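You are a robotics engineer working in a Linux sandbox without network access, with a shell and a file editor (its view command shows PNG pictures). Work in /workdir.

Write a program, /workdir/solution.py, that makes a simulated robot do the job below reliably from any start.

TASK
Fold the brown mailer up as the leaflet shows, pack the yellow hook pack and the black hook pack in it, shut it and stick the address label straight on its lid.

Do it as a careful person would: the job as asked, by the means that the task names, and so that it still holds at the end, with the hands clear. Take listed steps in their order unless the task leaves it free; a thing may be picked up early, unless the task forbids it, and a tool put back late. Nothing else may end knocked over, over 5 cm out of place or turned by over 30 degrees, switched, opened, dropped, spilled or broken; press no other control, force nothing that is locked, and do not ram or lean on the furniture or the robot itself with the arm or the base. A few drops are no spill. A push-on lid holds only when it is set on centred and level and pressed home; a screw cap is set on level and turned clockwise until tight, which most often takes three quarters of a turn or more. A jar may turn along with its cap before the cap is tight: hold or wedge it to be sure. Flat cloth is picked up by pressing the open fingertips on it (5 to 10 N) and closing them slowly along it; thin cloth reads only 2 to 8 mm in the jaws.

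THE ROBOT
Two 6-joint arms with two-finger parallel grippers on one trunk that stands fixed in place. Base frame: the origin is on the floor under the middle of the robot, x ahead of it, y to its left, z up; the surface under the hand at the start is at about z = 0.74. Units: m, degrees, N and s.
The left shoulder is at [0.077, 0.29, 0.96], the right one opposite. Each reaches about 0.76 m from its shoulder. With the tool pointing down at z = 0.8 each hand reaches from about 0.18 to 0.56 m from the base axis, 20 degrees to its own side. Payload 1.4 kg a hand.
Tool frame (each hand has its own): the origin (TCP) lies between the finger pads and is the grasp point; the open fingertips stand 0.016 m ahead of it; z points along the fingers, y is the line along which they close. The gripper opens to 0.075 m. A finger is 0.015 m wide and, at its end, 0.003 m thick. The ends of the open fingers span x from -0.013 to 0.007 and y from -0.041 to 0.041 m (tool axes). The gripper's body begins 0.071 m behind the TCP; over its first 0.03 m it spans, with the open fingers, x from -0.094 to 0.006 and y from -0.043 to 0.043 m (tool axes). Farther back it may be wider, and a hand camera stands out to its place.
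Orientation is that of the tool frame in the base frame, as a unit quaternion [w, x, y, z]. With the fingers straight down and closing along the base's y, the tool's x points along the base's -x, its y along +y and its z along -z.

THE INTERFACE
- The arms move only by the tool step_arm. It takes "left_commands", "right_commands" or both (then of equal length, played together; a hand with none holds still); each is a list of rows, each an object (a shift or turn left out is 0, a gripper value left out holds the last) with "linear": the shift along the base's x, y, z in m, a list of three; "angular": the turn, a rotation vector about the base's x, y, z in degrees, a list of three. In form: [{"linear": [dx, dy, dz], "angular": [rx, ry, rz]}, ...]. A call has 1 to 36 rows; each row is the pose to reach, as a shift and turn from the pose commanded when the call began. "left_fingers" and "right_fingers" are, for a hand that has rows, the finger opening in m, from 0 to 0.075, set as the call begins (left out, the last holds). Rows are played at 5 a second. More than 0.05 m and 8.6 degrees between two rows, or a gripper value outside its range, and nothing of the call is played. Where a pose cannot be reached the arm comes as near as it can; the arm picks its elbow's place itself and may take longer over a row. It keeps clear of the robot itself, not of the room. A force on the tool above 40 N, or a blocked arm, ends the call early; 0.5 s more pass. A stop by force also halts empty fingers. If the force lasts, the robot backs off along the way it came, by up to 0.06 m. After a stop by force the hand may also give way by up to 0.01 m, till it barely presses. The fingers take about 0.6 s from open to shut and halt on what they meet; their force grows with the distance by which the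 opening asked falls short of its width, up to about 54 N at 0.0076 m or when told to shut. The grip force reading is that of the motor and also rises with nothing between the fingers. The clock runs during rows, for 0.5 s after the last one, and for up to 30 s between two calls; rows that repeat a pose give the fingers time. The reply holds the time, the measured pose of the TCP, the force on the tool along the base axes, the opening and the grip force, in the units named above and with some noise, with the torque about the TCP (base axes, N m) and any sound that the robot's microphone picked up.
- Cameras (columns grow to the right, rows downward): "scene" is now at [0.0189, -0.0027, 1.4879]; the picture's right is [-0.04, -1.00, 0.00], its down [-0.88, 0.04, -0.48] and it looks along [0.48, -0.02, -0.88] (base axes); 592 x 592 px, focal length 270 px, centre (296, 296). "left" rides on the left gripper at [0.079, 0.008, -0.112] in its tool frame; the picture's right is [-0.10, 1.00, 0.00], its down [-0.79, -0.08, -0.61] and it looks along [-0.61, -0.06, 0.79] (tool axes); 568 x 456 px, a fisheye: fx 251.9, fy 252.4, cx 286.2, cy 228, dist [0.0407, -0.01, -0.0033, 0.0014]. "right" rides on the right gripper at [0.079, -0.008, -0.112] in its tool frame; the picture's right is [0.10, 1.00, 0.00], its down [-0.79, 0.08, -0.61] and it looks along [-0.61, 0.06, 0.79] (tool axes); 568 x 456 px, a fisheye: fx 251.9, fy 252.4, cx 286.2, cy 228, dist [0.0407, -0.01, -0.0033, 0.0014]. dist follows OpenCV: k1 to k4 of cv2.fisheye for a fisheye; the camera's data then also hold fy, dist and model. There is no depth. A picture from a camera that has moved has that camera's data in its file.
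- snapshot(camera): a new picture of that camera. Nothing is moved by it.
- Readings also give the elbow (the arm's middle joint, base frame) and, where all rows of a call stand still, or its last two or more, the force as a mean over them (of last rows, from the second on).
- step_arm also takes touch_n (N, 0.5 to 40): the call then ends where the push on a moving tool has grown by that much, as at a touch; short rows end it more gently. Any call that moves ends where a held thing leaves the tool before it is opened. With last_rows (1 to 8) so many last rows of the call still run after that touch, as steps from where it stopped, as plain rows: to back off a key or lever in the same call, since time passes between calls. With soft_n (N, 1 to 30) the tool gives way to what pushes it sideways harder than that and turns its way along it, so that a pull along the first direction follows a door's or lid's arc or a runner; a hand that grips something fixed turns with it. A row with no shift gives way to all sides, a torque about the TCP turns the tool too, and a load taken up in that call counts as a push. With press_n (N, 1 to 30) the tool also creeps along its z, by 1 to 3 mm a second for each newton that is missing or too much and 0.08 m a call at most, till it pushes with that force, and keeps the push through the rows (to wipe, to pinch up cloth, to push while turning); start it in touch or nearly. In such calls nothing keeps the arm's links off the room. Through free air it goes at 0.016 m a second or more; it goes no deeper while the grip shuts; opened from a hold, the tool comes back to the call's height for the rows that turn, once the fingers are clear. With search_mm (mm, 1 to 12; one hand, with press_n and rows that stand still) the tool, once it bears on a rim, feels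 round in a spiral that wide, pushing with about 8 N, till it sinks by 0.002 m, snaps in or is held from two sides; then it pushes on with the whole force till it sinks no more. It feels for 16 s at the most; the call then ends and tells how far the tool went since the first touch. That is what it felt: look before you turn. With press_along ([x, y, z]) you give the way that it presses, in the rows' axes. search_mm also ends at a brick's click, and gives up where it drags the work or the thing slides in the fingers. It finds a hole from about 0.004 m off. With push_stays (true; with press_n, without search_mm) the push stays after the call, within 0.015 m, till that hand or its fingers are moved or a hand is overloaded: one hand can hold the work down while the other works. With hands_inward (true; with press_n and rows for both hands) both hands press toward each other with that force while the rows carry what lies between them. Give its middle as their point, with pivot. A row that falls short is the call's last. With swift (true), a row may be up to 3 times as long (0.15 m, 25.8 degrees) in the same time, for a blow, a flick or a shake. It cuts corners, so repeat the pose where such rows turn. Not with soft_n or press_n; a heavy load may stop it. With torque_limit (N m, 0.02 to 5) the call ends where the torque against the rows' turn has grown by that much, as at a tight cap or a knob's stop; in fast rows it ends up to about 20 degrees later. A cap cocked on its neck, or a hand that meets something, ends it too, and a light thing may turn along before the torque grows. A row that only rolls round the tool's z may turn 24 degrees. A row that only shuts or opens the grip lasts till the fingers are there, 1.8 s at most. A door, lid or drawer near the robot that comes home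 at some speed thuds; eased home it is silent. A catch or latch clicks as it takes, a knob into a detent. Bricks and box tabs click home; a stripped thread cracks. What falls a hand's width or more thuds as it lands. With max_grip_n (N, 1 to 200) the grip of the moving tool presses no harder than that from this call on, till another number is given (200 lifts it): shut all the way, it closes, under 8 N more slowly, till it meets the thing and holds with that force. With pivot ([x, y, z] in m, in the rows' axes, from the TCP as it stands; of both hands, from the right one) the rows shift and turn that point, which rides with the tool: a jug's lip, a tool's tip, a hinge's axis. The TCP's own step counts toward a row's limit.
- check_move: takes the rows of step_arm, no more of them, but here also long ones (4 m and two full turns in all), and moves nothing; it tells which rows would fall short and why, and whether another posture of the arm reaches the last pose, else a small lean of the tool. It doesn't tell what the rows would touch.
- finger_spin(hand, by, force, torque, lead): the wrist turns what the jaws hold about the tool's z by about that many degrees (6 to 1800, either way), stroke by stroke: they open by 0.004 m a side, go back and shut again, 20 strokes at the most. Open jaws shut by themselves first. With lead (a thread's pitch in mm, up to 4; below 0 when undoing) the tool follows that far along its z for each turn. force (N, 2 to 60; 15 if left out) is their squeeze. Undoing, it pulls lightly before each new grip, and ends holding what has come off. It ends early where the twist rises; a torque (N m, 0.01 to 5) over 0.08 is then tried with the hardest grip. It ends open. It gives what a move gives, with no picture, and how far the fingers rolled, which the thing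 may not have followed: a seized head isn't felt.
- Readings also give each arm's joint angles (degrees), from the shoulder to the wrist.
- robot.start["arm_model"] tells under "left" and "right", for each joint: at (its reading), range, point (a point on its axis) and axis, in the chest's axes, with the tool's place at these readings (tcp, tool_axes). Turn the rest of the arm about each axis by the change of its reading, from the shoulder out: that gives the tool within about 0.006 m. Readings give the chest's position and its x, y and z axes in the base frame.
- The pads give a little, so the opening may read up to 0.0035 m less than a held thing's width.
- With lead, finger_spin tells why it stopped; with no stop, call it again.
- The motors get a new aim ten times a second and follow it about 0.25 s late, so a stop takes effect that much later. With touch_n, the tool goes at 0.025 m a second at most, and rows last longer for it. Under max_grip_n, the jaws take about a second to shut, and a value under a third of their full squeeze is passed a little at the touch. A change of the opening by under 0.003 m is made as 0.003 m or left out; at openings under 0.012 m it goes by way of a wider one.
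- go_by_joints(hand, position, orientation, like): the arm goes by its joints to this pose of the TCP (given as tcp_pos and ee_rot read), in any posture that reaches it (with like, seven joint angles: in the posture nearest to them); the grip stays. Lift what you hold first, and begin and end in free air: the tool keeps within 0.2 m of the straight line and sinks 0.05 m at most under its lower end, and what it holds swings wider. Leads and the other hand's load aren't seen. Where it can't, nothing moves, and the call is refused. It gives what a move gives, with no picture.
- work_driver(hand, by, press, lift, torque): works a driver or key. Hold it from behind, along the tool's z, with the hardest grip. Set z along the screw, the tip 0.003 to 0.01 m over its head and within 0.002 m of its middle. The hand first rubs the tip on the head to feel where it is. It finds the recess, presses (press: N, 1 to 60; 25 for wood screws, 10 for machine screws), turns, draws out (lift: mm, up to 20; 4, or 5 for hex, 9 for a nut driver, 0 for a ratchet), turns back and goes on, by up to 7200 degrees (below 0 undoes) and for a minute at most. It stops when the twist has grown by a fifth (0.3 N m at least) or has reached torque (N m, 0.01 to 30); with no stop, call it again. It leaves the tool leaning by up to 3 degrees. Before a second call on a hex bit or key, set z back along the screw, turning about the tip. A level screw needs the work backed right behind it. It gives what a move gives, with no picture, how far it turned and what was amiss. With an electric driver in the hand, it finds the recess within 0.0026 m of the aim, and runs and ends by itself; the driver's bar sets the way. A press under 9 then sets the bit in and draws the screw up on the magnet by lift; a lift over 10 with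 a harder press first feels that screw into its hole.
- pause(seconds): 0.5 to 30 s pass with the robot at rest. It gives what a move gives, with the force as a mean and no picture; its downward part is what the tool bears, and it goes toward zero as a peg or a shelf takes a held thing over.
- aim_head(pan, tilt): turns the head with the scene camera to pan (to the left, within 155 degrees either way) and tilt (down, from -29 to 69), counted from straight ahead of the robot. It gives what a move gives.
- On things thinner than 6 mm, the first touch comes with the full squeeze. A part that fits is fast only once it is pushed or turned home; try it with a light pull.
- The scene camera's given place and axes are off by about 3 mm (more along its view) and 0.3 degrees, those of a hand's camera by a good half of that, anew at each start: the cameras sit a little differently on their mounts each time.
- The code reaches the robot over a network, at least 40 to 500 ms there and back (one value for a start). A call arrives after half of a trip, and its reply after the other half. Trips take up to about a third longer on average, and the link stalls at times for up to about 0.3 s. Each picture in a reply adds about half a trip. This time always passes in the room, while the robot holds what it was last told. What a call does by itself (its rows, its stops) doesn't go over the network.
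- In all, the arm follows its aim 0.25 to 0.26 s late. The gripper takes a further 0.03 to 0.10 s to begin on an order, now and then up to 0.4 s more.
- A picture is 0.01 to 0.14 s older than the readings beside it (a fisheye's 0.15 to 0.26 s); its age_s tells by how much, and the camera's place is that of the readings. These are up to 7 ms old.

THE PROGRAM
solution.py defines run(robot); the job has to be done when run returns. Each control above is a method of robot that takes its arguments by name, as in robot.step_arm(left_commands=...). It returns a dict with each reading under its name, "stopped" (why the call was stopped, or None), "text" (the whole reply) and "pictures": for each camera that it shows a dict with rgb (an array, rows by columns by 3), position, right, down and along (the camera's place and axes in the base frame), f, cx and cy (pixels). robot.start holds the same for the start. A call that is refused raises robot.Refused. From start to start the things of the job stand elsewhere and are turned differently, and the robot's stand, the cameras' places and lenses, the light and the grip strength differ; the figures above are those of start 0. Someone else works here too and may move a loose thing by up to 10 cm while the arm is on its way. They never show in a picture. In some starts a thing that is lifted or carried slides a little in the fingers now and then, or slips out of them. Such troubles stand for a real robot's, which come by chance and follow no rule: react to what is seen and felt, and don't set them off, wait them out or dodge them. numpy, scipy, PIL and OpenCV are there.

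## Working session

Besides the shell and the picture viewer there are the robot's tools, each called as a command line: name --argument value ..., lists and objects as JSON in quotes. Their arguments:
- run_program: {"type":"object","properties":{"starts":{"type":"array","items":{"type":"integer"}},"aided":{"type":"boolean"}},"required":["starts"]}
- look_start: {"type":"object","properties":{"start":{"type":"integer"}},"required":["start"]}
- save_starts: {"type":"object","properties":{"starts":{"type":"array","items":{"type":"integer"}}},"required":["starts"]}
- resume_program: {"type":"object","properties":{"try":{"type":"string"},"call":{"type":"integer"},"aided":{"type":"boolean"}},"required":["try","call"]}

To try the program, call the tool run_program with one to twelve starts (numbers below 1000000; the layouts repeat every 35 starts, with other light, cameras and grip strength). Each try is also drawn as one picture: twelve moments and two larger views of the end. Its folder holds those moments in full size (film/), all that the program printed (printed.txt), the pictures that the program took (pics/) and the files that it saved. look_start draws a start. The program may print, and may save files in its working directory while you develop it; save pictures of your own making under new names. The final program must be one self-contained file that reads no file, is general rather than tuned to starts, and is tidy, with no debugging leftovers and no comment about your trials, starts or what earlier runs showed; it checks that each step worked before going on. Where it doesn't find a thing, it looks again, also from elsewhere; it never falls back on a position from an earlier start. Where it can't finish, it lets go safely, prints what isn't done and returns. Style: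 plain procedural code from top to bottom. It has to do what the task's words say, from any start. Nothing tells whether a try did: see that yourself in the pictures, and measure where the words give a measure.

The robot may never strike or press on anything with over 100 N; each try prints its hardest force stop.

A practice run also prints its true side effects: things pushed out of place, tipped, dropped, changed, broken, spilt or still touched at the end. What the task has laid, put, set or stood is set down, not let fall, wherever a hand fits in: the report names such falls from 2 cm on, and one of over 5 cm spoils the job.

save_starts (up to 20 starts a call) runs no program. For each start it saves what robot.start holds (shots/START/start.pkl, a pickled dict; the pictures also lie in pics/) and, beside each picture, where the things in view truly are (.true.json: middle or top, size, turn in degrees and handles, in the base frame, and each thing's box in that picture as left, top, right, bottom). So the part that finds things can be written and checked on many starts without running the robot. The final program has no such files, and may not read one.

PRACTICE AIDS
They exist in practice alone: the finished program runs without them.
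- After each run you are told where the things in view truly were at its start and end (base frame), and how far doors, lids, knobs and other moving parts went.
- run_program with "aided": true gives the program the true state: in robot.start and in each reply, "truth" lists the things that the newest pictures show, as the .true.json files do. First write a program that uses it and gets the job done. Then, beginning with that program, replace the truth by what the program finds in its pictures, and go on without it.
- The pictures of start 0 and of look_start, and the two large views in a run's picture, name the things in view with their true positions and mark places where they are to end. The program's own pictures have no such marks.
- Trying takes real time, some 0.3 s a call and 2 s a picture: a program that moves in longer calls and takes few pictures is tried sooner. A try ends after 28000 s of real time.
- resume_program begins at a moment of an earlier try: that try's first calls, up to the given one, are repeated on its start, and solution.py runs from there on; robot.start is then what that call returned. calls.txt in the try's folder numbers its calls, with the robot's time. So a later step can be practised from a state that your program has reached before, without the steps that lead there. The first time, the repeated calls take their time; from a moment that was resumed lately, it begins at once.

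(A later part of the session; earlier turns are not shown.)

```bash
cd /workdir && cat src/a_base.py src/b_motion.py
```

```text
import math
import re

import cv2
import numpy as np
from scipy.optimize import least_squares, minimize
from scipy.spatial.transform import Rotation

HANDS = ("left", "right")
SIDE = {"left": 1.0, "right": -1.0}
TABLE = 0.74
S = {}


class Failed(Exception):
    """A step that could not be done."""


def require(condition, trouble):
    if not condition:
        raise Failed(trouble)


def other(hand):
    return "left" if hand == "right" else "right"


# ---------------------------------------------------------------- poses

def vec(*a):
    return np.array(a, float)


def unit(v):
    return np.asarray(v, float) / np.linalg.norm(v)


def turn(rotvec_deg):
    return cv2.Rodrigues(np.radians(np.array(rotvec_deg, float)))[0]


def rx(a):
    c, s = math.cos(math.radians(a)), math.sin(math.radians(a))
    return np.array([[1, 0, 0], [0, c, -s], [0, s, c]])


def ry(a):
    c, s = math.cos(math.radians(a)), math.sin(math.radians(a))
    return np.array([[c, 0, s], [0, 1, 0], [-s, 0, c]])


def rz(a):
    c, s = math.cos(math.radians(a)), math.sin(math.radians(a))
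    return np.array([[c, -s, 0], [s, c, 0], [0, 0, 1]])


def rotvec(R):
    return Rotation.from_matrix(R).as_rotvec(degrees=True)


def pose(R=np.eye(3), p=(0, 0, 0)):
    T = np.eye(4)
    T[:3, :3], T[:3, 3] = R, p
    return T


def inv(T):
    return pose(T[:3, :3].T, -T[:3, :3].T @ T[:3, 3])


def apply(T, points):
    return np.asarray(points, float) @ T[:3, :3].T + T[:3, 3]


def shifted(T, d):
    return pose(T[:3, :3], T[:3, 3] + d)


def raised(T, height):
    return shifted(T, (0, 0, height))


def backed(T, length):
    return shifted(T, -length * T[:3, 2])


def nudged(T, x):
    """A pose on the table, moved by x: millimetres along its x and y, and degrees about its z."""
    return T @ pose(rz(x[2]), (x[0] / 1000, x[1] / 1000, 0))


def on_table(x, y, yaw):
    return pose(rz(yaw), (x, y, TABLE))


def yaw_of(T):
    return np.degrees(np.arctan2(T[1, 0], T[0, 0]))


def distance(A, B):
    return np.linalg.norm(A[:3, 3] - B[:3, 3])


def angle_between(A, B):
    return np.linalg.norm(rotvec(B[:3, :3] @ A[:3, :3].T))


def between(A, B, f):
    return pose(turn(f * rotvec(B[:3, :3] @ A[:3, :3].T)) @ A[:3, :3], A[:3, 3] + f * (B[:3, 3] - A[:3, 3]))


def facing(pointing, side):
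    """The rotation with its z along pointing and its x toward side."""
    z = unit(pointing)
    x = unit(np.asarray(side, float) - z * (z @ np.asarray(side, float)))
    return np.stack([x, np.cross(z, x), z], 1)


DOWN = ry(180)

# ---------------------------------------------------------------- the arms' geometry

LIMITS = np.array([[-148, 173], [-88, 118], [2, 175], [-88, 88], [2, 178], [-118, 118]], float)
UPPER, FORE, FORE_BEND = 0.264, np.hypot(0.245, 0.06), np.degrees(np.arctan2(0.06, 0.245))
WRIST = 0.074
WRIST_TO_TCP = vec(0.044, 0, 0.1663)


def arm_frames(hand, q):
    """Frames of the upper arm, forearm, wrist link, wrist centre and tool at the joint angles q."""
    s = SIDE[hand]
    shoulder = pose(rz(-s * q[0]), (0.06, 0.3 * s, 0.96)) @ pose(ry(q[1]), (0.02, 0, 0))
    elbow = shoulder @ pose(ry(q[2] - 90), (0, 0, UPPER))
    link = elbow @ pose(ry(q[3] - 90), (0.245, 0, 0.06))
    wrist = link @ pose(rx(s * (q[4] - 90)), (0, 0, -WRIST))
    tool = wrist @ pose(rz(s * q[5]) @ DOWN) @ pose(p=WRIST_TO_TCP)
    return shoulder, elbow, link, wrist, tool


def joints_for(hand, T):
    """Joint angles for a tool pose, and how far (degrees) they keep from their limits; below 0: out of reach."""
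    s = SIDE[hand]
    centre = T[:3, 3] - T[:3, :3] @ WRIST_TO_TCP - vec(0.06, 0.3 * s, 0.96)
    heading = np.degrees(np.arctan2(centre[1], centre[0]))
    R = rz(-heading) @ T[:3, :3] @ DOWN.T
    pitch = np.degrees(np.arctan2(R[0, 2], R[2, 2]))
    lean = np.degrees(np.arcsin(np.clip(-R[1, 2], -1, 1)))
    roll = np.degrees(np.arctan2(R[1, 0], R[1, 1]))
    x = np.hypot(centre[0], centre[1]) - 0.02 + WRIST * np.sin(np.radians(pitch))
    z = centre[2] + WRIST * np.cos(np.radians(pitch))
    cosine = (x * x + z * z - UPPER ** 2 - FORE ** 2) / (2 * UPPER * FORE)
    bend = np.arccos(np.clip(cosine, -1, 1))
    q2 = np.degrees(np.arctan2(x, z) - np.arctan2(FORE * np.sin(bend), UPPER + FORE * np.cos(bend)))
    q3 = np.degrees(bend) + FORE_BEND
    q = vec(-s * heading, q2, q3, pitch + 180 - q2 - q3, 90 + s * lean, s * roll)
    margin = min(np.min(q - LIMITS[:, 0]), np.min(LIMITS[:, 1] - q), np.degrees(bend) - 12 - 100 * max(0, cosine - 1))
    return q, margin


def arm_balls(hand, q):
    """Centres and radii of balls that enclose an arm and its hand."""
    shoulder, elbow, link, wrist, tool = arm_frames(hand, q)
    upper = [apply(shoulder, (0, 0, z)) for z in (0, 0.07, 0.13, 0.2, UPPER)]
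    fore = [apply(elbow, (x, 0, 0.06)) for x in (0.06, 0.11, 0.16, 0.2, 0.245)]
    housing = apply(link, [(0, 0, 0), (0, 0, -WRIST), (0.055, 0, -WRIST), (0.055, 0, -0.03)])
    gripper = apply(tool, [(-0.044, 0, -0.125), (-0.044, 0, -0.085), (0.08, 0, -0.112), (0.035, 0, -0.12), (-0.04, 0, -0.04), (0, 0, -0.01)])
    return np.vstack(upper + fore + [housing, gripper]), np.r_[[0.06] * 5, [0.05] * 5, [0.04] * 4, 0.06, 0.06, 0.03, 0.03, 0.05, 0.04]


def read_pose(reply, hand):
    return pose(Rotation.from_quat(np.roll(reply[hand + "_ee_rot"], -1)).as_matrix(), reply[hand + "_tcp_pos"])


def read_joints(reply, hand):
    return np.delete(np.array(reply[hand + "_joint angles"], float), 2)


# ---------------------------------------------------------------- moving

FRICTION = vec(0.2, 0.68, 0.38, 0.33, 0.34, 0.36)
STIFFNESS = np.radians([80, 80, 80, 10, 10, 10]) / 1.17
TIP = vec(0.0015, 0, 0.016)
PLATE = (0.162, 0.856)


def small(x):
    return pose(turn(x[:3]), np.asarray(x[3:6]) / 1000)


def true_pose(hand, q, error=None):
    """Where the tool really is at the read joint angles q, by the arm's calibration."""
    x = S["error"][hand] if error is None else error
    foot = pose(p=(0.06, 0.3 * SIDE[hand], 0.96))
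    sag = np.zeros(6)
    frames = arm_frames(hand, q)
    weight = np.cross(frames[3][:3, 2], [0, 0, 1])
    sag[3], sag[4] = x[18] * weight @ frames[2][:3, 1], x[19] * SIDE[hand] * weight @ frames[2][:3, 0]
    return foot @ small(x[6:12]) @ inv(foot) @ arm_frames(hand, q + x[:6] + sag)[4] @ small(x[12:18])


def motor_joints(hand, T):
    """The joint readings at which the tool really is at T, and their margin to the limits."""
    M = T
    for _ in range(3):
        q, margin = joints_for(hand, M)
        now = true_pose(hand, q)
        M = arm_frames(hand, q)[4]
        M = pose(T[:3, :3] @ now[:3, :3].T @ M[:3, :3], M[:3, 3] + T[:3, 3] - now[:3, 3])
    return joints_for(hand, M)


def wind_up(hand, q, force):
    """How far (degrees) the soft joints must be aimed past q for the fingertips to push with this force."""
    if not np.any(force):
        return np.zeros(6)
    tips = [apply(arm_frames(hand, q + step)[4], TIP) for step in np.vstack([np.zeros(6), 0.01 * np.eye(6)])]
    return (tips[1:] - tips[0]) @ force / np.radians(0.01) / STIFFNESS


def tool(hand):
    """The tool's pose. A part of the joints' give under a push does not show in their readings."""
    q = joints_for(hand, read_pose(S["reply"], hand))[0]
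    return true_pose(hand, q - 0.145 * wind_up(hand, q, S["push"][hand]))


def opening(hand):
    return S["reply"][hand + "_gripper_width"]


def begin(robot):
    S.update(robot=robot, reply=robot.start, clicks=0, error={h: np.zeros(20) for h in HANDS}, sights={h: [] for h in HANDS})
    S["command"], S["obstacles"] = {h: read_pose(robot.start, h) for h in HANDS}, np.zeros((0, 3))
    S["aim"] = dict(S["command"])
    S["lag"], S["doubt"] = {h: np.zeros(6) for h in HANDS}, dict.fromkeys(HANDS, 0)
    S["push"] = {h: np.zeros(3) for h in HANDS}
    S["gain"], S["head error"] = {c: np.ones(3, np.float32) for c in robot.start["pictures"]}, np.eye(4)
    S["mount"] = {h: inv(S["command"][h]) @ camera_pose(robot.start["pictures"][h]) for h in HANDS}


def play(commands, **options):
    """Sends motor poses, row by row, and keeps track of what is commanded. A call is taken up again where it ended
    only because card came free of both fingers, or because a row fell a little short."""
    while all(commands.values()):
        commands = thin_out(commands)
        rows = {hand + "_commands": [{"linear": (T[:3, 3] - S["command"][hand][:3, 3]).tolist(),
                                      "angular": rotvec(T[:3, :3] @ S["command"][hand][:3, :3].T).tolist()} for T in poses[:36]]
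                for hand, poses in commands.items()}
        reply = S["reply"] = S["robot"].step_arm(**rows, **options)
        S["clicks"] += reply["text"].count("click")
        stopped, short = reply["stopped"], re.search(r"(left|right) hand out of reach.*?row (\d+).*?short by ([\d.]+)", reply["text"])
        came_free = re.search(r"row (\d+).*held thing", stopped or "")
        played = int(came_free[1]) - 1 if came_free else int(short[2]) if short else 36
        for hand, poses in commands.items():
            S["command"][hand] = read_pose(reply, hand) if stopped else poses[:played][-1]
        if short and not stopped:
            S["doubt"][short[1]] += float(short[3]) + 0.0005
        if (stopped and not came_free) or (short and S["doubt"][short[1]] > 0.015):
            for hand in commands:
                S["aim"][hand], S["lag"][hand], S["push"][hand] = tool(hand), np.zeros(6), np.zeros(3)
            raise Failed(f"a move was cut short: {stopped or 'the pose is out of reach'}")
        commands = {hand: poses[played:] for hand, poses in commands.items()}


def renew_command(hand):
    """After rows that fell short the robot's commanded pose is not known exactly: sets it anew, in free air."""
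    if S["doubt"][hand]:
        T = S["command"][hand]
        S["reply"] = S["robot"].go_by_joints(
            hand=hand, position=T[:3, 3].tolist(), orientation=np.roll(Rotation.from_matrix(T[:3, :3]).as_quat(), 1).tolist(),
            like=S["reply"][hand + "_joint angles"])
        S["doubt"][hand] = 0


def move(paths, speed=0.15, fingers=None, rest=0, **options):
    """Moves one or both tools in step through their ways: lists of poses, or of (pose, force to push with)."""
    ways = {}
    for hand, path in paths.items():
        steps = [step if isinstance(step, tuple) else (step, np.zeros(3)) for step in (path if isinstance(path, list) else [path])]
        ways[hand] = [(S["aim"][hand], S["push"][hand])] + [(T, np.asarray(force, float)) for T, force in steps]
    legs = max(len(way) for way in ways.values())
    ways = {h: way + [way[-1]] * (legs - len(way)) for h, way in ways.items()}
    spin = min(36, 15 + 200 * speed)
    times = [0]
    for i in range(legs - 1):
        times.append(times[-1] + 1e-4 + max(max(
            distance(way[i][0], way[i + 1][0]) / speed, angle_between(way[i][0], way[i + 1][0]) / spin,
            np.linalg.norm((way[i + 1][1] - way[i][1]) * [3, 3, 1]) / 20) for way in ways.values()))
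    marks = [0]
    for b in times[1:]:
        if b - marks[-1] >= 0.15 or b == times[-1]:
            marks += list(np.linspace(marks[-1], b, 1 + int(np.ceil((b - marks[-1]) / 0.2)))[1:])
    rows = {h: [] for h in ways}
    for hand, way in ways.items():
        before = motor_joints(hand, way[0][0])[0]
        for f in np.interp(marks[1:], times, range(legs)):
            i = min(int(f), legs - 2)
            (A, a), (B, b) = way[i:i + 2]
            q, margin = motor_joints(hand, between(A, B, f - i))
            require(margin > -8, f"the {hand} arm cannot reach its pose")
            S["lag"][hand] = np.clip(S["lag"][hand] + 4 * (q - before), -FRICTION, FRICTION)
            before = q
            q = q + S["lag"][hand] + wind_up(hand, q, a + (f - i) * (b - a))
            rows[hand].append(arm_frames(hand, np.clip(q, LIMITS[:, 0] + 1, LIMITS[:, 1] - 1))[4])
        rows[hand] += [rows[hand][-1]] * rest
    for hand, way in ways.items():
        S["aim"][hand], S["push"][hand] = way[-1]
    play(rows, **{h + "_fingers": w for h, w in (fingers or {}).items()}, **options)


def swing(hand, A, B):
    """A way from pose A to pose B through free air that the joints can follow: a list of poses."""
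    straight = [between(A, B, f) for f in np.linspace(0, 1, 9)[1:]]
    a, b = motor_joints(hand, A)[0], motor_joints(hand, B)[0]
    if all(motor_joints(hand, T)[1] > 0 for T in straight[:-1]) and abs(a[5] - b[5]) < 150:
        return straight
    way = [true_pose(hand, a + f * (b - a)) for f in np.linspace(0, 1, 9)[1:-1]]
    return [shifted(T, [0, 0, max(0, U[2, 3] - T[2, 3])]) for T, U in zip(way, straight)] + [B]


def thin_out(rows):
    """Puts in rows where a step would be longer than the robot takes."""
    out = {h: [S["command"][h]] for h in rows}
    for i in range(len(next(iter(rows.values())))):
        n = 1 + int(max(max(distance(r[i], out[h][-1]) / 0.048, angle_between(r[i], out[h][-1]) / 8.4) for h, r in rows.items()))
        for h, r in rows.items():
            out[h] += [between(out[h][-1], r[i], k / n) for k in range(1, n + 1)]
    return {h: r[1:] for h, r in out.items()}


def settle(*hands, within=0.001):
    """Takes out what friction has left between aim and place."""
    for _ in range(2):
        rows = {}
        for hand in hands:
            if distance(tool(hand), S["aim"][hand]) > within:
                aim = motor_joints(hand, S["aim"][hand])[0]
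                now = joints_for(hand, read_pose(S["reply"], hand))[0]
                lead = joints_for(hand, S["command"][hand])[0] - now
                off = aim - now
                lead = np.where(np.abs(off) < 0.08, lead, np.where(lead * off > 0, lead, 0.7 * FRICTION * np.sign(off)))
                S["lag"][hand] = np.clip(lead, -1.6 * FRICTION, 1.6 * FRICTION)
                q = np.clip(aim + S["lag"][hand], LIMITS[:, 0] + 1, LIMITS[:, 1] - 1)
                rows[hand] = [arm_frames(hand, q)[4]] * 2
        if not rows:
            return
        play(rows)


def grip(widths, rows=4, **options):
    play({h: [S["command"][h]] * rows for h in widths}, **{h + "_fingers": w for h, w in widths.items()}, **options)


def hand_pose(tip, pointing=(0, 0, -1), camera_side=(-1, 0, 0), point=TIP):
    """The tool pose that puts a point of the tool at tip, fingers along pointing, hand camera to camera_side."""
    R = facing(pointing, camera_side)
    return pose(R, np.asarray(tip, float) - R @ point)


def go(hand, T, width=None):
    """Takes a hand through free air to a pose."""
    move({hand: swing(hand, S["aim"][hand], T)}, speed=0.22, fingers=None if width is None else {hand: width})


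def at_least(T, height):
    """The pose, raised if need be till the fingertips are this high above the table."""
    return raised(T, max(0, TABLE + height - apply(T, TIP)[2]))


def hop(hand, T, over=0.085, width=None):
    """Takes a hand to a pose by way of a height above the table."""
    start = at_least(S["aim"][hand], over)
    move({hand: [start] + swing(hand, start, at_least(T, over)) + [T]}, speed=0.22, fingers=None if width is None else {hand: width})


def park(*hands):
    """Raises the hands out of the scene camera's view of the table."""
    ways = {}
    for hand in hands:
        s = SIDE[hand]
        turned = pose(rz(s * max(0, 1.3 * s * yaw_of(S["table"]))), (0.06, s * 0.3, 0))
        ways[hand] = swing(hand, S["aim"][hand], turned @ pose(ry(-55) @ DOWN, (0.24, s * 0.02, 1.19)))
    move(ways, speed=0.22)
    for hand in hands:
        renew_command(hand)
```

```bash
cd /workdir && cat src/i_walls.py src/j_packs.py src/k_lid.py src/l_label.py src/m_job.py
```

```text
# ---------------------------------------------------------------- the ears and the side walls

def hold_front_wall(hand):
    """Pinches the front wall, stands it upright and holds the mailer down by it."""
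    at_angle = lambda a: slanted(hand, on_arc("front", a, 0.032, -0.042 * SIDE[hand]), 35, 90 - a, 90)
    angle = np.clip(S["angles"]["front"], 66, 88)
    pinch(hand, at_angle(angle), 0.06 if angle < 75 else 0.04, 0.1, back=0.05)
    move({hand: [(at_angle((angle + 88) / 2), (0, 0, -3)), (at_angle(88), (0, 0, -5)), (at_angle(88), (0, 0, -8))]}, speed=0.08)
    S["hold"], S["angles"]["front"] = (hand, at_angle(88), 8), 88


def fold_back_ear(hand):
    s, name = SIDE[hand], hand + " back ear"
    high, low, radius = -s * 0.088, -s * 0.073, 0.042
    hop(hand, slanted(hand, on_arc(name, -28, 0.072, high, 0.012), 38, 22), width=0)
    work(hand, [slanted(hand, on_arc(name, -28, radius, high, 0.012), 38, 22)])
    bend(hand, name, radius, [(-18, high, 38, 24, 0), (5, high, 40, 28, -5), (30, high, 42, 36, -15), (60, (high + low) / 2, 38, 42, -20), (90, low, 35, 44, -20),
                              (115, low, 33, 42, 20), (135, low, 30, 28, 75), (158, low, 35, 24, 90)], rest=4)
    work(hand, [S["aim"][hand], slanted(hand, on_arc(name, 120, 0.055, low - s * 0.02, 0.005), 35, 30, 90),
                slanted(hand, (-0.01, s * 0.09, 0.085), 40, 20, 90)])
    S["angles"][name] = 85


def fold_front_ear(hand):
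    s, name = SIDE[hand], hand + " front ear"
    along, radius, start = s * 0.1, 0.04, min(S["angles"][name], 60) - 18
    hop(hand, slanted(hand, on_arc(name, start, radius, along, 0.0045), 50, 15, 90), width=0)
    bend(hand, name, radius, [(angle, along, lean, pitch, 90) for angle, lean, pitch in (
        (start, 50, 15), (75, 50, 15), (100, 50, 0), (125, 45, -10), (152, 40, -10))], rest=4)
    work(hand, [slanted(hand, on_arc(name, 110, 0.045, along, 0.005), 45, 0, 90), slanted(hand, (-0.01, s * 0.1, 0.09), 45, 10, 90)])
    S["angles"][name] = 85


def right_back_wall(hand):
    """Pushes the back wall upright by the lid."""
    go(hand, behind_lid(hand, 60, 0.084, 10, 0.15), 0)
    push_lid(hand, [(60, 0.084, 10), (78, 0.082, 5), (100, 0.08, 0)], 3)
    leave_lid(hand, 72)


def right_front_wall(hand):
    """Pushes the front wall upright."""
    along = -0.042 * SIDE[hand]
    before = slanted(hand, on_arc("front", 66, 0.05, along, 0.0045), 35, 15, 90)
    hop(hand, before, 0.1, 0)
    bend(hand, "front", 0.05, [(66, along, 35, 15, 90), (98, along, 35, 10, 90)], rest=3)
    work(hand, [before, raised(before, 0.06)])


def roll_side(hand):
    """Lifts a side flap, rolls it over the ears and pinches it together, so that its tabs come to their slots."""
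    s = SIDE[hand]
    holder, held, force = S["hold"]

    def step(outer, top, inner, radius, u, push, lean, pitch, width=0.0):
        panel = placings({hand + " outer": outer, hand + " top": top, hand + " inner": inner})[hand + " inner"]
        point = apply(panel, (u, s * (0.1561 + radius), -0.0025))
        return slanted(hand, point, lean, pitch, finger=-width / 2), push * along_box(panel[:3, 2])

    pitch = easiest(hand, lambda pitch: [slanted(hand, (-0.03, s * 0.235, 0.007), 35, pitch)], (30, 35, 25, 20, 15))
    under = lambda v: slanted(hand, (-0.03, s * v, 0.007), 35, pitch)
    hop(hand, raised(under(0.235), 0.02), width=0)
    edge = S["box"] @ pose(p=(0, -s * 0.088, 0))
    move({holder: [(held, (0, 0, -2)), edge @ pose(rx(s * 11)) @ inv(edge) @ held]}, speed=0.08, rest=1)
    move({hand: [raised(under(0.215), 0.008), under(0.19)]}, speed=0.1)
    hinge = S["box"] @ crease_frame("front")
    upright = hinge @ pose(ry(-3)) @ inv(hinge) @ held
    move({holder: [held, (upright, (0, 0, -force))]}, speed=0.08)
    S["hold"] = holder, upright, force
    S["angles"].update({hand + " outer": 11, hand + " top": 8, hand + " inner": 7})
    track()
    work(hand, [step(15, 2, 2, 0.038, -0.028, 0.2, 42, pitch), step(35, 8, 6, 0.038, -0.025, 0.4, 55, min(pitch, 30)),
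                step(50, 11, 9, 0.04, -0.02, 0.5, 62, 25)], speed=0.08)
    work(hand, [step(*way, 25, 0.06) for way in (
        (60, 14, 11, 0.04, -0.015, 0.6, 62), (75, 18, 14, 0.04, -0.015, 0.6, 62), (90, 22, 18, 0.04, -0.015, 0.8, 60),
        (90, 35, 30, 0.04, -0.015, 1, 45), (90, 50, 40, 0.038, -0.015, 1.2, 34))],
        speed=0.07, fingers={hand: 0.06})
    work(hand, [step(90, 68, 55, 0.033, 0, 1.7, 21, 35, 0.046)], speed=0.05, fingers={hand: 0.046})
    work(hand, [step(90, 80, 72, 0.038, 0.015, 1, 6, 46, 0.028)], speed=0.05, fingers={hand: 0.028})
    work(hand, [astride(hand, 0.078)], speed=0.05)
    work(hand, [astride(hand)], speed=0.05, fingers={hand: 0.011}, rest=1)
    grip({hand: 0}, 5, max_grip_n=6)
    require(0.007 < opening(hand) < 0.016, f"the {hand} side wall did not roll over")
    S["angles"].update({hand + " outer": 90, hand + " top": 85, hand + " inner": 95, "back": 88})


def astride(hand, v=0.085, z=0.024):
    """The pose of jaws that come from the front over a rolled side wall; a little lower, their throat bears on it."""
    return slanted(hand, (0.036, SIDE[hand] * v, z), 0, 52)


def lock_side(hand):
    """Presses on the rolled side wall till its tabs click home. Where the ears stand in the way,
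    the other hand pushes the front and the back wall upright meanwhile."""
    pressing = astride(hand, z=0.017)
    work(hand, [(pressing, (0, 0, -7))], rest=2)
    release()
    S["hold"] = hand, pressing, 7
    for push in (right_back_wall, right_front_wall) * 3:
        if not S["clicks"]:
            push(other(hand))
    release(0.035, 0.03)
    S["angles"].update(front=90, back=90)
    step_aside(*HANDS)
    track("lid")
    require(S["clicks"], f"the tabs of the {hand} side wall did not click home")


def fold_side(hand):
    holder, S["clicks"] = other(hand), 0
    hold_front_wall(holder)
    track("back")
    fold_back_ear(hand)
    fold_front_ear(hand)
    if hand == "left":
        right_back_wall(hand)
    roll_side(hand)


def press_sides():
    """Presses both side walls right down, on their tops."""
    for hand in HANDS:
        on_top = lambda lean: slanted(hand, (-0.01, SIDE[hand] * 0.081, 0.0645), lean, 22, 90)
        T = on_top(easiest(hand, lambda lean: [raised(on_top(lean), 0.045)], (-8, -3, 3, 10, 20)))
        hop(hand, raised(T, 0.02), 0.11, 0)
        move({hand: [T, (T, (0, 0, -13))]}, speed=0.06, rest=3)
        move({hand: [T, raised(T, 0.04)]})
        step_aside(hand)


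# ---------------------------------------------------------------- packing

PACK_GRASP = hand_pose((0.003, 0, 0.0065), ry(-41) @ (0, 0, -1), ry(-41) @ (-1, 0, 0))
PLACES = {"yellow": -0.032, "black": 0.032}


def seek(what, find, hand):
    """Looks for a thing with the scene camera and a hand's camera, from one lookout after the other."""
    for x, y in ((None, None), (0.29, 0.32), (0.42, 0.26), (0.25, 0.2)):
        park(*HANDS) if x is None else go(hand, pose(DOWN, (x, SIDE[hand] * y, 1)))
        for camera in ("scene", hand):
            found = find(without_arms(look(camera), S["reply"]) if camera == "scene" else look(camera))
            if found is not None:
                return found
    raise Failed(f"the {what} was not found")


def pack_grasp(hand, pack):
    """Of the two ways to take a pack by its long sides, the one that is easier to reach."""
    return max((pack @ pose(rz(a)) @ PACK_GRASP for a in (0, 180)),
               key=lambda T: min(ease(hand, U, mailer_edges()) for U in (T, raised(T, 0.09))))


def round_the_wing(hand, start, end):
    """A way for a pack from beside the mailer to above its floor that passes in front of the standing lid's wing."""
    abreast = lambda T, v: shifted(T, along_box((0, max(0, v - (inv(S["box"]) @ T)[1, 3]), 0)))
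    before = shifted(end, along_box((-0.035, 0, 0)))
    return [start, abreast(start, 0.22)] + swing(hand, abreast(start, 0.22), abreast(before, 0.19)) + [before]


def put_in_pack(colour):
    """Takes a pack by its long sides and sets it down in the mailer."""
    hand, v = "left", PLACES[colour]
    pack = seek(colour + " pack", lambda picture: find_pack(colour, picture), hand)
    track("lid")
    take = pack_grasp(hand, pack)
    go(hand, raised(take, 0.09), 0.075)
    seen, agreement = fit_pack(look(hand), pack)
    require(agreement > 0.6 and distance(seen, pack) < 0.02, f"the {colour} pack is no longer where it was")
    take = seen @ inv(pack) @ take
    move({hand: [raised(take, 0.04), take]}, speed=0.08)
    grip({hand: 0}, 7, max_grip_n=10)
    require(0.042 < opening(hand) < 0.053, f"the {colour} pack was not caught")
    S["carried"] = take
    put = S["box"] @ pose(rx(9 * np.sign(v)), (0.002, v, CARD + 0.0035)) @ PACK_GRASP
    move({hand: round_the_wing(hand, raised(take, 0.09), raised(put, 0.09))}, speed=0.2, rest=1)
    require(opening(hand) > 0.04, f"the {colour} pack slipped out of the fingers")
    move({hand: [raised(put, 0.06), put, (put, (0, 0, -1.5))]}, speed=0.08, rest=1)
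    move({hand: put}, fingers={hand: 0.055}, rest=3, max_grip_n=200)
    del S["carried"]
    move({hand: [raised(put, 0.05), shifted(put, along_box((-0.035, 0, 0.1)))]}, speed=0.12)


# ---------------------------------------------------------------- the lid

def twist_wing(hand):
    """Pinches a wing of the standing lid and turns it forward; the lid leans back a little so that the wing clears the side."""
    name, lid = hand + " wing", S["angles"]["lid"]
    start = S["box"] @ placings()[name]
    grasp = lambda lean: inv(start) @ slanted(hand, on_arc(name, S["angles"][name], 0.018, -SIDE[hand] * 0.185), lean, 0, 90)
    at = lambda lean, back, angle: S["box"] @ placings({"lid": lid - back, name: angle})[name] @ grasp(lean)
    lean = easiest(hand, lambda lean: [backed(start @ grasp(lean), 0.05), at(lean, 10, 25), at(lean, 0, 95)], (42, 50, 35, 58, 28))
    pinch(hand, start @ grasp(lean), 0.05, 0.13, back=0.05)
    work(hand, [at(lean, *way) for way in ((10, 25), (10, 50), (5, 75), (0, 95))], speed=0.08, rest=3)
    work(hand, [at(lean, 0, 72), at(lean, 0, 50)], speed=0.08)
    work(hand, [at(lean, 0, 50)], fingers={hand: 0.03}, rest=2)
    work(hand, [backed(at(lean, 0, 50), 0.06)])
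    S["angles"][name] = 50


def crease_wing(hand):
    """Pushes a wing on round with the front finger and shuts the jaws on wing and lid.
    So sharp a fold springs back to about square."""
    name, along, width = hand + " wing", -SIDE[hand] * 0.18, 0.054
    front = lambda a: slanted(hand, on_arc(name, a, 0.036, along, np.interp(a, (60, 100), (0.0045, 0.0015))), 60, 0, 90, -width / 2)
    hop(hand, backed(front(20), 0.04), 0.13, width)
    work(hand, [front(20)] + [(front(a), spring(name, a) / 0.036 * tangent(name, a)) for a in range(45, 136, 15)], speed=0.07)
    shut = slanted(hand, on_arc(name, 180, 0.032, along, 0.0015), 60, 0, 90)
    work(hand, [shut], fingers={hand: 0}, rest=10)
    thickness = opening(hand)
    work(hand, [shut], fingers={hand: width}, rest=2)
    work(hand, [front(a) for a in (135, 115, 95, 80)] + [backed(front(80), 0.05)], speed=0.1)
    require(0.004 < thickness < 0.012, f"the {hand} wing was not folded")
    S["angles"][name] = 96


def fold_wing(hand):
    step_aside(*HANDS)
    track("lid")
    hold_front_wall(other(hand))
    track("lid")
    if S["angles"][hand + " wing"] < 40:
        twist_wing(hand)
    crease_wing(hand)
    step_aside(hand)


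def fold_flap(hand):
    """Pinches the tuck flap and bends it forward, leaning the lid back to get further."""
    track("lid")
    start = S["angles"]["lid"]

    def at(lean, flap, lid):
        point = apply(placings({"lid": lid, "flap": flap})["flap"], (0.2475, 0.02 * SIDE[hand], CARD / 2))
        return slanted(hand, point, lean, flap + lid + S["angles"]["back"] - 90, 90)

    lean = easiest(hand, lambda lean: [backed(at(lean, 0, start), 0.05), at(lean, 100, -28)], (35, 42, 49, 56, 63))
    pinch(hand, at(lean, 0, start), 0.06, 0.22, back=0.05)
    work(hand, [at(lean, flap, -0.28 * flap) for flap in (20, 40, 60, 80, 100)], speed=0.08, rest=6)
    work(hand, [at(lean, 80, -12), at(lean, 58, 8), at(lean, 56, 0)], speed=0.08)
    work(hand, [at(lean, 56, 0)], fingers={hand: 0.04}, rest=2)
    work(hand, [backed(at(lean, 56, 0), 0.06)])
    S["angles"].update(flap=55, lid=0)


def over_ridge(hand, lid, flap, lean):
    """The pose of open jaws whose front fingertip is on the flap and whose rear one is on the lid, or over it;
    and the force that holds both creases at these angles."""
    placed = placings({"lid": lid, "flap": flap})
    point = apply(placed["flap"], (0.2625, 0.01 * SIDE[hand], -0.001))
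    depth = apply(inv(crease_frame("lid", lid)), point)[2] + 0.0025
    levers = [np.cross(point - apply(placed[name], PANELS[name][1][:3, 3]), (0, 1, 0))[[0, 2]] for name in ("lid", "flap")]
    u, z = np.linalg.solve(levers, [spring("lid", lid), spring("flap", flap)])
    return slanted(hand, point, lean, max(0, lid - np.degrees(np.arccos(depth / 0.042))), 90, -0.021), along_box((0.9 * u, 0, z))


def tuck_flap(hand, lean):
    """Pushes the flap in with the front finger and leads the lid down with the rear one, till the flap is behind the
    front wall. The mailer backs onto the other hand, whose give tells where it is. Gives the lead that the hand needed."""
    box, stop, lead = S["box"], tool(other(hand)), np.zeros(3)
    for way in ((0, 0), (15, 58), (26, 67), (31, 78), (33, 90), (35, 100), (38, 110), (43, 116), (49, 118), (54, 118), (58, 118), (62, 118), (66, 116)):
        way = np.maximum(way, (S["angles"]["lid"], S["angles"]["flap"]))
        for _ in range(3):
            T, force = over_ridge(hand, *way, lean)
            move({hand: [(shifted(T, lead), force)]}, speed=0.05)
            S["box"] = shifted(box, along_box((max(0, (apply(tool(other(hand)), TIP) - apply(stop, TIP)) @ box[:3, 0]), 0, 0)))
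            off = apply(over_ridge(hand, *way, lean)[0], TIP) - apply(tool(hand), TIP)
            lead = np.clip(lead + 0.6 * off, -0.012, 0.012)
            if np.linalg.norm(off) < 0.0035:
                break
    return lead


def shut_lid():
    lid, flap = S["angles"]["lid"], S["angles"]["flap"]
    on_lid = lambda hand, lid, pitch, lean: slanted(hand, on_arc("lid", lid, 0.076, 0.01 * SIDE[hand], 0.0025), lean, pitch, 90, 0.021)
    behind = lambda hand: behind_lid(hand, 90, 0.052, 0, -0.01)
    hand, lean = max(((h, lean) for lean in (25, 35, 45) for h in HANDS), key=lambda way: min(
        8, ease(way[0], raised(over_ridge(way[0], lid, flap, way[1])[0], 0.03)), ease(way[0], on_lid(way[0], 90, -8, way[1])),
        ease(other(way[0]), behind(other(way[0])))))
    holder = other(hand)
    stop, clear = shifted(behind(holder), along_box((-0.004, 0, 0))), shifted(behind(holder), along_box((0.02, 0, 0)))
    go(holder, backed(clear, 0.13), 0)
    move({holder: [clear, stop]}, speed=0.08, rest=2)
    track()
    hop(hand, raised(over_ridge(hand, lid, flap, lean)[0], 0.02), 0.2, 0.042)
    lead = tuck_flap(hand, lean)
    move({hand: [(shifted(on_lid(hand, a, pitch, lean), share * lead), along_box((2.5 * share, 0, -1.5)))
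                 for a, pitch, share in ((69, 36, 1), (73, 28, 0.6), (78, 12, 0), (84, 0, 0), (88, -8, 0))]}, speed=0.05)
    home = on_lid(hand, 90, -8, lean)
    move({hand: [(home, (0, 0, -7))], holder: clear}, speed=0.05, rest=3)
    move({hand: [home, raised(home, 0.008)]}, speed=0.08)
    grip({hand: 0.075})
    move({hand: raised(home, 0.09), holder: backed(clear, 0.08)}, speed=0.08)
    S["angles"].update(lid=90, flap=90)
    step_aside(*HANDS)
    track("lid", "flap", also={"lid": 50, "flap": 50}, cameras=HANDS)
    require(S["angles"]["lid"] > 76, "the lid did not stay shut")


# ---------------------------------------------------------------- the label

LABEL_PLACE = pose(p=(0, -0.02, 0.063))


def on_label(hand, label, tilt, yaw, depth=0.013):
    """The pose of jaws that hold the label's free end by its faces, pointing down by tilt."""
    R = ry(tilt) @ rz(yaw)
    return label @ hand_pose((depth - 0.0425, 0, 0), R @ (1, 0, 0), R @ (0, SIDE[hand], 0))


def laid(hand, slope, yaw):
    """The pose of the jaws when the label's far end lies in its place and the label rises from there at this slope."""
    free, a = 0.072, np.radians(slope)
    return on_label(hand, S["box"] @ shifted(LABEL_PLACE, (free * (1 - np.cos(a)), 0, free * np.sin(a))), 25 + 0.6 * max(0, 24 - slope), yaw)


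def stick_label():
    """Peels the label off its feeder, lays it on the lid far end first, and dabs it down with the other hand."""
    hand, helper = "right", "left"
    label = seek("label", find_label, hand)
    track()
    tilt, yaw = max(((t, y) for t in (25, 35, 45) for y in range(-30, 31, 5)), key=lambda way: min(
        10, ease(hand, on_label(hand, label, *way)), ease(hand, raised(backed(on_label(hand, label, *way), 0.04), 0.06)),
        ease(hand, laid(hand, 8, way[1])), ease(hand, laid(hand, 31, way[1]))) - 0.05 * (way[0] + abs(way[1])))
    go(hand, raised(backed(on_label(hand, label, tilt, yaw), 0.03), 0.06), 0.024)
    seen, agreement = fit_label(look(hand), label, 2)
    require(agreement > 0.6 and distance(seen, label) < 0.02, "the label is no longer where it was")
    take = on_label(hand, seen, tilt, yaw)
    move({hand: [backed(take, 0.035), take]}, speed=0.06)
    settle(hand)
    grip({hand: 0})
    move({hand: [shifted(take, seen[:3, :3] @ d) for d in ((-0.005, 0, 0.01), (-0.01, 0, 0.025), (-0.02, 0, 0.05), (-0.03, 0, 0.085))]}, speed=0.04)
    over = raised(laid(hand, 31, yaw), 0.015)
    hop(hand, over, 0.16)
    settle(hand)
    usual = shifted(S["box"] @ LABEL_PLACE, along_box((0.0425, 0, 0.015))) @ pose(ry(31)) @ pose(p=(-0.0425, 0, 0))
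    moved = lambda x: nudged(S["box"], x) @ inv(S["box"])
    x, agreement = fit_solids([look("scene")], white_vote, usual[:3, 3], 0.09, lambda x: [apply(moved(x) @ usual, LABEL)], vec(4, 4, 3))
    require(agreement > 0.5, "the label is not in the fingers")
    lay = lambda slope: inv(moved(x)) @ laid(hand, slope, yaw)
    move({hand: raised(lay(31), 0.012)}, speed=0.03)
    settle(hand)
    move({hand: [lay(slope) for slope in (31, 24, 16, 8)]}, speed=0.03)
    dab = lambda u: slanted(helper, (u, LABEL_PLACE[1, 3], 0.065), 22, 0, 90)
    press = lambda u: move({helper: [raised(dab(u), 0.008), dab(u), (dab(u), (0, 0, -5))]}, speed=0.06, rest=2)
    lift = lambda u: move({helper: [dab(u), raised(dab(u), 0.008)]}, speed=0.06)
    hop(helper, raised(dab(0.032), 0.015), 0.13, 0)
    press(0.032)
    lift(0.032)
    press(0.016)
    opened = raised(lay(8), 0.003)
    move({hand: opened}, fingers={hand: 0.012}, rest=2)
    move({hand: shifted(opened, along_box((-0.025, 0, 0.008)))}, speed=0.03)
    move({hand: shifted(opened, along_box((-0.025, SIDE[hand] * 0.14, 0.06)))})
    lift(0.016)
    for u in (0, -0.012, -0.024, -0.036):
        press(u)
        lift(u)
    step_aside(*HANDS)


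# ---------------------------------------------------------------- the job

def keep_trying(step, *args):
    """Does a step; where it fails, clears the hands, finds the mailer again and starts the step anew."""
    for tries_left in (3, 2, 1, 0):
        try:
            return step(*args)
        except (Failed, S["robot"].Refused) as trouble:
            if not tries_left:
                raise Failed(str(trouble))
            print(f"Trying again: {trouble}.")
            clear_hands()
            find_mailer()


def clear_hands():
    """Sets down a pack that is carried, lets go of the mailer and takes both hands up."""
    S.pop("hold", None)
    for hand in HANDS:
        for _ in range(3):
            try:
                if hand == "left" and "carried" in S and opening(hand) > 0.04:
                    hop(hand, raised(S["carried"], 0.004), 0.1)
                S.pop("carried", None)
                move({hand: S["aim"][hand]})
                grip({hand: min(0.075, opening(hand) + 0.02)}, max_grip_n=200)
                clear = backed(S["aim"][hand], 0.05)
                if clear[2, 3] < TABLE + 0.3 and joints_for(hand, clear)[1] > 0:
                    move({hand: clear})
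                move({hand: at_least(S["aim"][hand], 0.1)})
                park(hand)
                break
            except (Failed, S["robot"].Refused) as trouble:
                print(f"While clearing the {hand} hand: {trouble}.")


def fold_front_wall():
    if S["angles"]["front"] < 10:
        make_ready()
        lift_front_wall(S["ear hand"])
    if S["angles"]["front"] < 42:
        raise_front_wall(S["ear hand"])


def fold_back_wall():
    fold_front_wall()
    if S["angles"]["back"] < 32:
        lift_lid(choose_place(FOLDING_POSES, FEET)[0])
    raise_back_wall()


def fold_left_wing():
    fold_wing("left")
    release(0.04)


def fold_right_wing_and_flap():
    fold_wing("right")
    fold_flap("right")
    release(0.04)
    step_aside(*HANDS)
    track("lid", "flap")


def run(robot):
    steps = [("survey the table", survey), ("fold the front wall", fold_front_wall), ("fold the back wall", fold_back_wall),
             ("fold the left side", fold_side, "left"), ("lock the left side", lock_side, "left"),
             ("fold the right side", fold_side, "right"), ("lock the right side", lock_side, "right"), ("press the sides home", press_sides),
             ("pack the yellow hook pack", put_in_pack, "yellow"), ("pack the black hook pack", put_in_pack, "black"),
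             ("fold the left wing", fold_left_wing), ("fold the right wing and the flap", fold_right_wing_and_flap),
             ("shut the lid", shut_lid), ("stick the label on", stick_label)]
    begin(robot)
    try:
        while steps:
            keep_trying(*steps[0][1:])
            steps.pop(0)
    except Failed as trouble:
        print(f"Giving up: {trouble}. Not done: {', '.join(step[0] for step in steps)}.")
        clear_hands()
```

```bash
cd /workdir && cat src/f_model.py; cat dev/build.py; cat dev/lg.sh; ls dev; cat dev/rec.py dev/keys.py
```

```text
# ---------------------------------------------------------------- the mailer's panels

def make_panels():
    """For each panel: its parent, its crease (x out along the flat panel, z up) and its corners in the flat blank."""
    panels = {}

    def add(name, parent, origin, heading, outline):
        crease = pose(rz(heading), (origin[0] / 1000, origin[1] / 1000, CARD / 2))
        panels[name] = parent, crease, np.array([(x / 1000, y / 1000, z) for x, y in outline for z in (0, CARD)])

    def both(half):
        return half + [(x, -y) for x, y in half[::-1]]

    add("floor", None, (0, 0), 0, both([(-56.5, 88), (56.5, 88)]))
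    add("front", "floor", (-56.5, 0), 180, both([(-117.5, 85), (-56.5, 85)]))
    add("back", "floor", (56.5, 0), 0, both([(56.5, 85), (117.5, 85)]))
    add("lid", "back", (117.5, 0), 0, both([(117.5, 77), (227.5, 77)]))
    add("flap", "lid", (227.5, 0), 0, both([(227.5, 73), (267, 73), (278, 69), (282, 58)]))
    ear = [(60, 85), (60, 138), (101, 138), (116, 116), (116, 85)]
    for hand, s in SIDE.items():
        for name, parent, y, outline in (
                ("front ear", "front", 85, [(-x, y) for x, y in ear]), ("back ear", "back", 85, ear),
                ("wing", "lid", 77, [(119, 77), (119, 83), (130, 102), (145, 114), (168, 128), (201, 128), (219.5, 77)]),
                ("outer", "floor", 88.2, [(-57.5, 88.2), (-57.5, 149.3), (57.5, 149.3), (57.5, 88.2)]),
                ("top", hand + " outer", 149.3, [(-52.5, 149.3), (-52.5, 156.1), (52.5, 156.1), (52.5, 149.3)]),
                ("inner", hand + " top", 156.1, [(-52.5, 156.1), (-49.5, 216), (49.5, 216), (52.5, 156.1)])):
            add(f"{hand} {name}", parent, (0, s * y), s * 90, [(x, s * y) for x, y in outline])
    return panels


PANELS = make_panels()
UNCREASE = {name: inv(crease) for name, (_, crease, _) in PANELS.items()}


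def placings(changes=None):
    """For each panel the transform from the flat blank to the folded mailer, with these changes to the known angles."""
    angles, out = {**S["angles"], **(changes or {})}, {None: np.eye(4)}
    for name, (parent, crease, _) in PANELS.items():
        out[name] = out[parent] @ crease @ pose(ry(-angles[name])) @ UNCREASE[name] if angles[name] else out[parent]
    return out


def crease_frame(name, angle=0.0):
    """The frame of a panel at this angle, in the mailer's frame: x from its crease outward, z the way it folds."""
    return placings()[PANELS[name][0]] @ PANELS[name][1] @ pose(ry(-angle))


def on_arc(name, angle, radius, along=0.0, behind=0.0):
    """The point, in the mailer's frame, that lies behind a panel's middle plane when its crease is at this angle."""
    return apply(crease_frame(name, angle), (radius, along, -behind))


def mailer_edges():
    """Points along the edges of all panels."""
    placed = placings()
    return np.vstack([apply(S["box"] @ placed[name], np.linspace(corners, np.roll(corners, 2, 0), 4).reshape(-1, 3)[1::2])
                      for name, (_, _, corners) in PANELS.items()])


def track(*names, also=None, cameras=()):
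    """Measures anew where the mailer stands, and the angles of the named creases, which may also be these others."""
    pictures = [look(camera) for camera in ("scene", *cameras)]

    def solids_of(x):
        box, placed = nudged(S["box"], x), placings({n: S["angles"][n] + a for n, a in zip(names, x[3:])})
        return [apply(box @ placed[n], corners) for n, (_, _, corners) in PANELS.items()]

    for _ in range(3):
        starts = [0] + [np.r_[0, 0, 0, [also[n] - S["angles"][n] if n in also else 0 for n in names]]] * 1 if also else [0]
        points = np.vstack([solid for start in starts for solid in solids_of(np.zeros(3 + len(names)) + start)])
        centre = (points.min(0) + points.max(0)) / 2
        radius = np.linalg.norm(points - centre, axis=1).max() + 0.05
        x, agreement = fit_solids(pictures, card_vote, centre, radius, solids_of, vec(10, 10, 4, *[12] * len(names)), starts)
        S["box"] = nudged(S["box"], x)
        S["angles"].update({n: S["angles"][n] + a for n, a in zip(names, x[3:])})
        if np.hypot(x[0], x[1]) < 25 and agreement > 0.7:
            break
    return agreement


def find_mailer():
    """Finds the mailer again after a step has failed, also where it has been moved."""
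    if "box" in S:
        park(*HANDS)
        track("front", "back", "lid")
import sys,glob,pickle,base64,zlib
# build.py [final] [ck=FILE] [until=STAGE] [tries=N] [x=dev/extra.py]
o=dict(a.split('=') if '=' in a else (a,1) for a in sys.argv[1:])
src=''.join(open(f).read() for f in sorted(glob.glob('/workdir/src/[a-y]_*.py')))
if 'final' not in o:
    st=''
    if 'ck' in o:
        f,=glob.glob(o['ck']); raw=open(f,'rb').read(); st=base64.b64encode(zlib.compress(raw)).decode(); print('resume at call',*pickle.loads(raw)[:2])
    src+=open('/workdir/dev/harness.py').read()+f"\n_STATE={st!r}\n_UNTIL={o.get('until')!r}\n_FROM={o.get('from')!r}\n_TRIES={int(o.get('tries',9))}\n"+(open(o['x']).read() if 'x' in o else '')
open('/workdir/solution.py','w').write(src); compile(src,'s','exec')
#!/bin/bash
# lg.sh RUN FROM [N] [WIDTH] : log lines from the first match of FROM; the second hand is dropped where it only holds
sed -n "/$2/,\$p" /workdir/runs/$1/log.txt | grep -v "PIC\|calibrate_arm\|park\|step_aside\|let_go" | sed 's/fold_[a-z_]*>//; s/; the commanded pose.*//' | python3 -c "
import sys,re
last={}
for l in sys.stdin:
    m=re.findall(r' ([LR])(\([^)]*\))(d\([^)]*\)F\([^)]*\)w[\d.]+)',l)
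    for h,a,r in m:
        if len(m)==2 and h in last and max(abs(x-y) for x,y in zip(eval(a),last[h]))<2 and '!!' not in l: l=l.replace(' '+h+a+r,'')
        last[h]=eval(a)
    print(l.rstrip())
" | head -${3:-40} | cut -c1-${4:-210}
att.py
build.py
cal0.pkl
cal7.pkl
cam.py
col.py
col2.py
dry.py
errmodel.py
fitcal.py
fric.py
harness.py
k0.py
k1.py
keys.py
lg.sh
lib.py
m.png
m0.png
m1.png
m2.png
plans.py
poses.pkl
rec.py
show.py
slow.py
spheres.pkl
stiff.py
t_blank.py
t_body.py
t_c2.py
t_col.py
t_fork.py
t_leaf.py
t_low.py
t_low2.py
t_map.py
t_map2.py
t_map3.py
t_map4.py
t_map5.py
t_park.py
t_plan.py
t_plan2.py
t_tab.py
t_table.py
t_things.py
t_things2.py
t_tr.py
t_track.py
t_under.py
t_wall.py
tab.py
x1.py
x10.py
x11.py
x12.py
x13.py
x14.py
x15.py
x16.py
x17.py
x18.py
x19.py
x2.py
x20.py
x21.py
x22.py
x3.py
x4.py
x5.py
x5_walls.py
x6.py
x7.py
x8.py
x9.py
x_body.py
x_cal.py
x_data.py
x_txt.py
# dry chain on an ideal robot: records all aimed poses in the box frame -> dev/poses.pkl
exec(open('/workdir/dev/lib.py').read())
import traceback
REC=[]
def play(commands,**o):
    for h,p in commands.items(): S['command'][h]=p[-1]
    for h in HANDS:
        if h+'_fingers' in o: W[h]=o[h+'_fingers']
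_move=move
def move(paths,speed=0,fingers=None,rest=0,**o):
    names=[f.name for f in traceback.extract_stack()]; names=names[names.index('chain')+1:]; names=['']*(len(names)<2)+names
    W.update(fingers or {})
    for h,path in paths.items():
        steps=[s if isinstance(s,tuple) else (s,np.zeros(3)) for s in (path if isinstance(path,list) else [path])]
        free=names[-2] in('go','hop','step_aside','park')
        for T,f in (steps[-1:] if free else steps):
            if names[-2]!='park' and 'seek' not in names: REC.append(('>'.join(names),h,inv(S['box'])@T,S['box'][:3,:3].T@np.array(f,float),W[h],dict(S['angles']),T))
        S['aim'][h],S['push'][h]=steps[-1][0],np.array(steps[-1][1],float)
W={h:0.075 for h in HANDS}
def tool(h): return S['aim'][h]
def settle(*a,**k): pass
def require(c,t): pass
def track(*a,**k): return 1
def look(c): return None
def fit_pack(p,r): return r,1
def fit_label(p,r,h): return r,1
def fit_solids(p,v,c,r,s,sp): return 0*sp,1
def seek(what,f,h): return pose(rz(-5),(0.5,-0.3,0.815)) if what=='label' else on_table(0.5,0.3,0)
def chain(ear='right',early=on_table(0.39,0,4),place=on_table(0.38,0,4),table=None):
    S['angles']={n:0. for n in PANELS}; S['box']=early; S['table']=on_table(0.55,0,0) if table is None else table; S['table size']=vec(.33,.55); REC.clear()
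    lift_front_wall(ear); raise_front_wall(ear); lift_lid(place); raise_back_wall()
    for h in HANDS: fold_side(h)
    for c in PLACES:
        n=len(REC); put_in_pack(c); REC[n:]=[r for r in REC[n:] if r[2][1,3]<0.15]
    fold_wing('left'); release(0.04); fold_wing('right'); fold_flap(); shut_lid()
    n=len(REC); stick_label(); REC[n:]=[r for r in REC[n:] if r[2][1,3]>-0.19]
    out=[];seen=set()
    for r in REC:
        k=(r[1],tuple(np.round(r[2][:3].ravel(),3)))
        if k not in seen: seen.add(k); out.append(r)
    return out
_b=begin; S.clear(); begin(Fake(0))
if __name__=='__main__':
    R=chain(); print(len(R)); pickle.dump({'right':R,'left':chain('left')},open('/workdir/dev/poses.pkl','wb'))
# chooses the key poses of the planner from the dry chain and writes them into src/e_setup.py
exec(open('/workdir/dev/rec.py').read().split("if __name__")[0])
from multiprocessing import Pool
def scene(k):
    g=np.random.default_rng(k); y=g.uniform(-0.08,0.18); B=on_table(g.uniform(0.32,0.44),y,g.uniform(-10,14)+60*max(y,0))
    ob=[]
    if k%3:
        F=B@pose(rz(g.uniform(-35,35)),(g.uniform(0.05,0.25),g.uniform(-0.38,-0.24),0)); ob.append(apply(F,[(a,b,0.08) for a in np.linspace(-.06,.1,9) for b in np.linspace(-.06,.06,7)]))
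        ob.append(apply(B,[(0.29+0.1*(k%2)+a,b,0.08) for a in (0,0.03) for b in np.linspace(-.22,.22,23)]))
    ob=np.vstack(ob+[np.zeros((0,3))]); return B,ob[depths(ROOM,apply(inv(B),ob))<0] if len(ob) else ob
def group(r):
    n=r[0]
    if 'e_front_wall' in n or 't_front_wall' in n: return 0
    if 'lift_lid>pinch' in n: return 1
    return 2 if 'label' not in n else 3
def job(k):
    B,S['obstacles']=scene(k); R=chain('right',B,B,on_table(0.55,0.3,0)); e=np.array([ease(r[1],r[6]) for r in R]); g=np.array([group(r) for r in R])
    return [(e[g==i].min(),[R[j][:3] for j in np.argsort(np.where(g==i,e,999))[:2]]) for i in range(3)]
def params(h,T):
    s=SIDE[h]; a=Rotation.from_matrix(T[:3,:3]@facing((0,0,-1),(-1,0,0)).T).as_euler('YXZ',degrees=True)
    return (h,tuple(int(round(v)) for v in apply(T,TIP)*1000),*[int(round(v)) for v in(-s*a[1],-a[0],-s*a[2])])
def row(a):
    k,C=a; B,S['obstacles']=scene(k); S['box']=B; S['table']=on_table(0.55,0.3,0); S['table size']=vec(.33,.55)
    return [ease(h,slanted(h,vec(*t)/1000,*sl)) for h,t,*sl in C]
N=400
with Pool(8) as P:
    res=P.map(job,range(N)); src=open('/workdir/src/e_setup.py').read()
    for i,name,count in ((0,'LIFTING_POSES',4),(1,'TAKING_POSES',1),(2,'FOLDING_POSES',11)):
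        true=np.clip([r[i][0] for r in res],-6,12); names={}
        for r in res:
            for n,h,T in r[i][1]: names.setdefault(params(h,T),n)
        C=list(names); E=np.clip(np.array(P.map(row,[(k,C) for k in range(N)])),-6,12); cur=np.full(N,12.); keys=[]
        for _ in range(count):
            err=((np.minimum(E,cur[:,None])-true[:,None])**2).mean(0); j=err.argmin(); cur=np.minimum(cur,E[:,j]); keys.append(C[j]); print(name,C[j],names[C[j]][-45:],'%.2f'%err[j]**.5)
        keys.sort(); t=[repr(k).replace("'",'"') for k in keys]; txt=name+' = ['+(',\n'+' '*(len(name)+4)).join(', '.join(t[a:a+3]) for a in range(0,len(t),3))+']\n'
        src=re.sub(name+r' = \[[^\]]*\]\n',lambda m:txt,src)
open('/workdir/src/e_setup.py','w').write(src)
```

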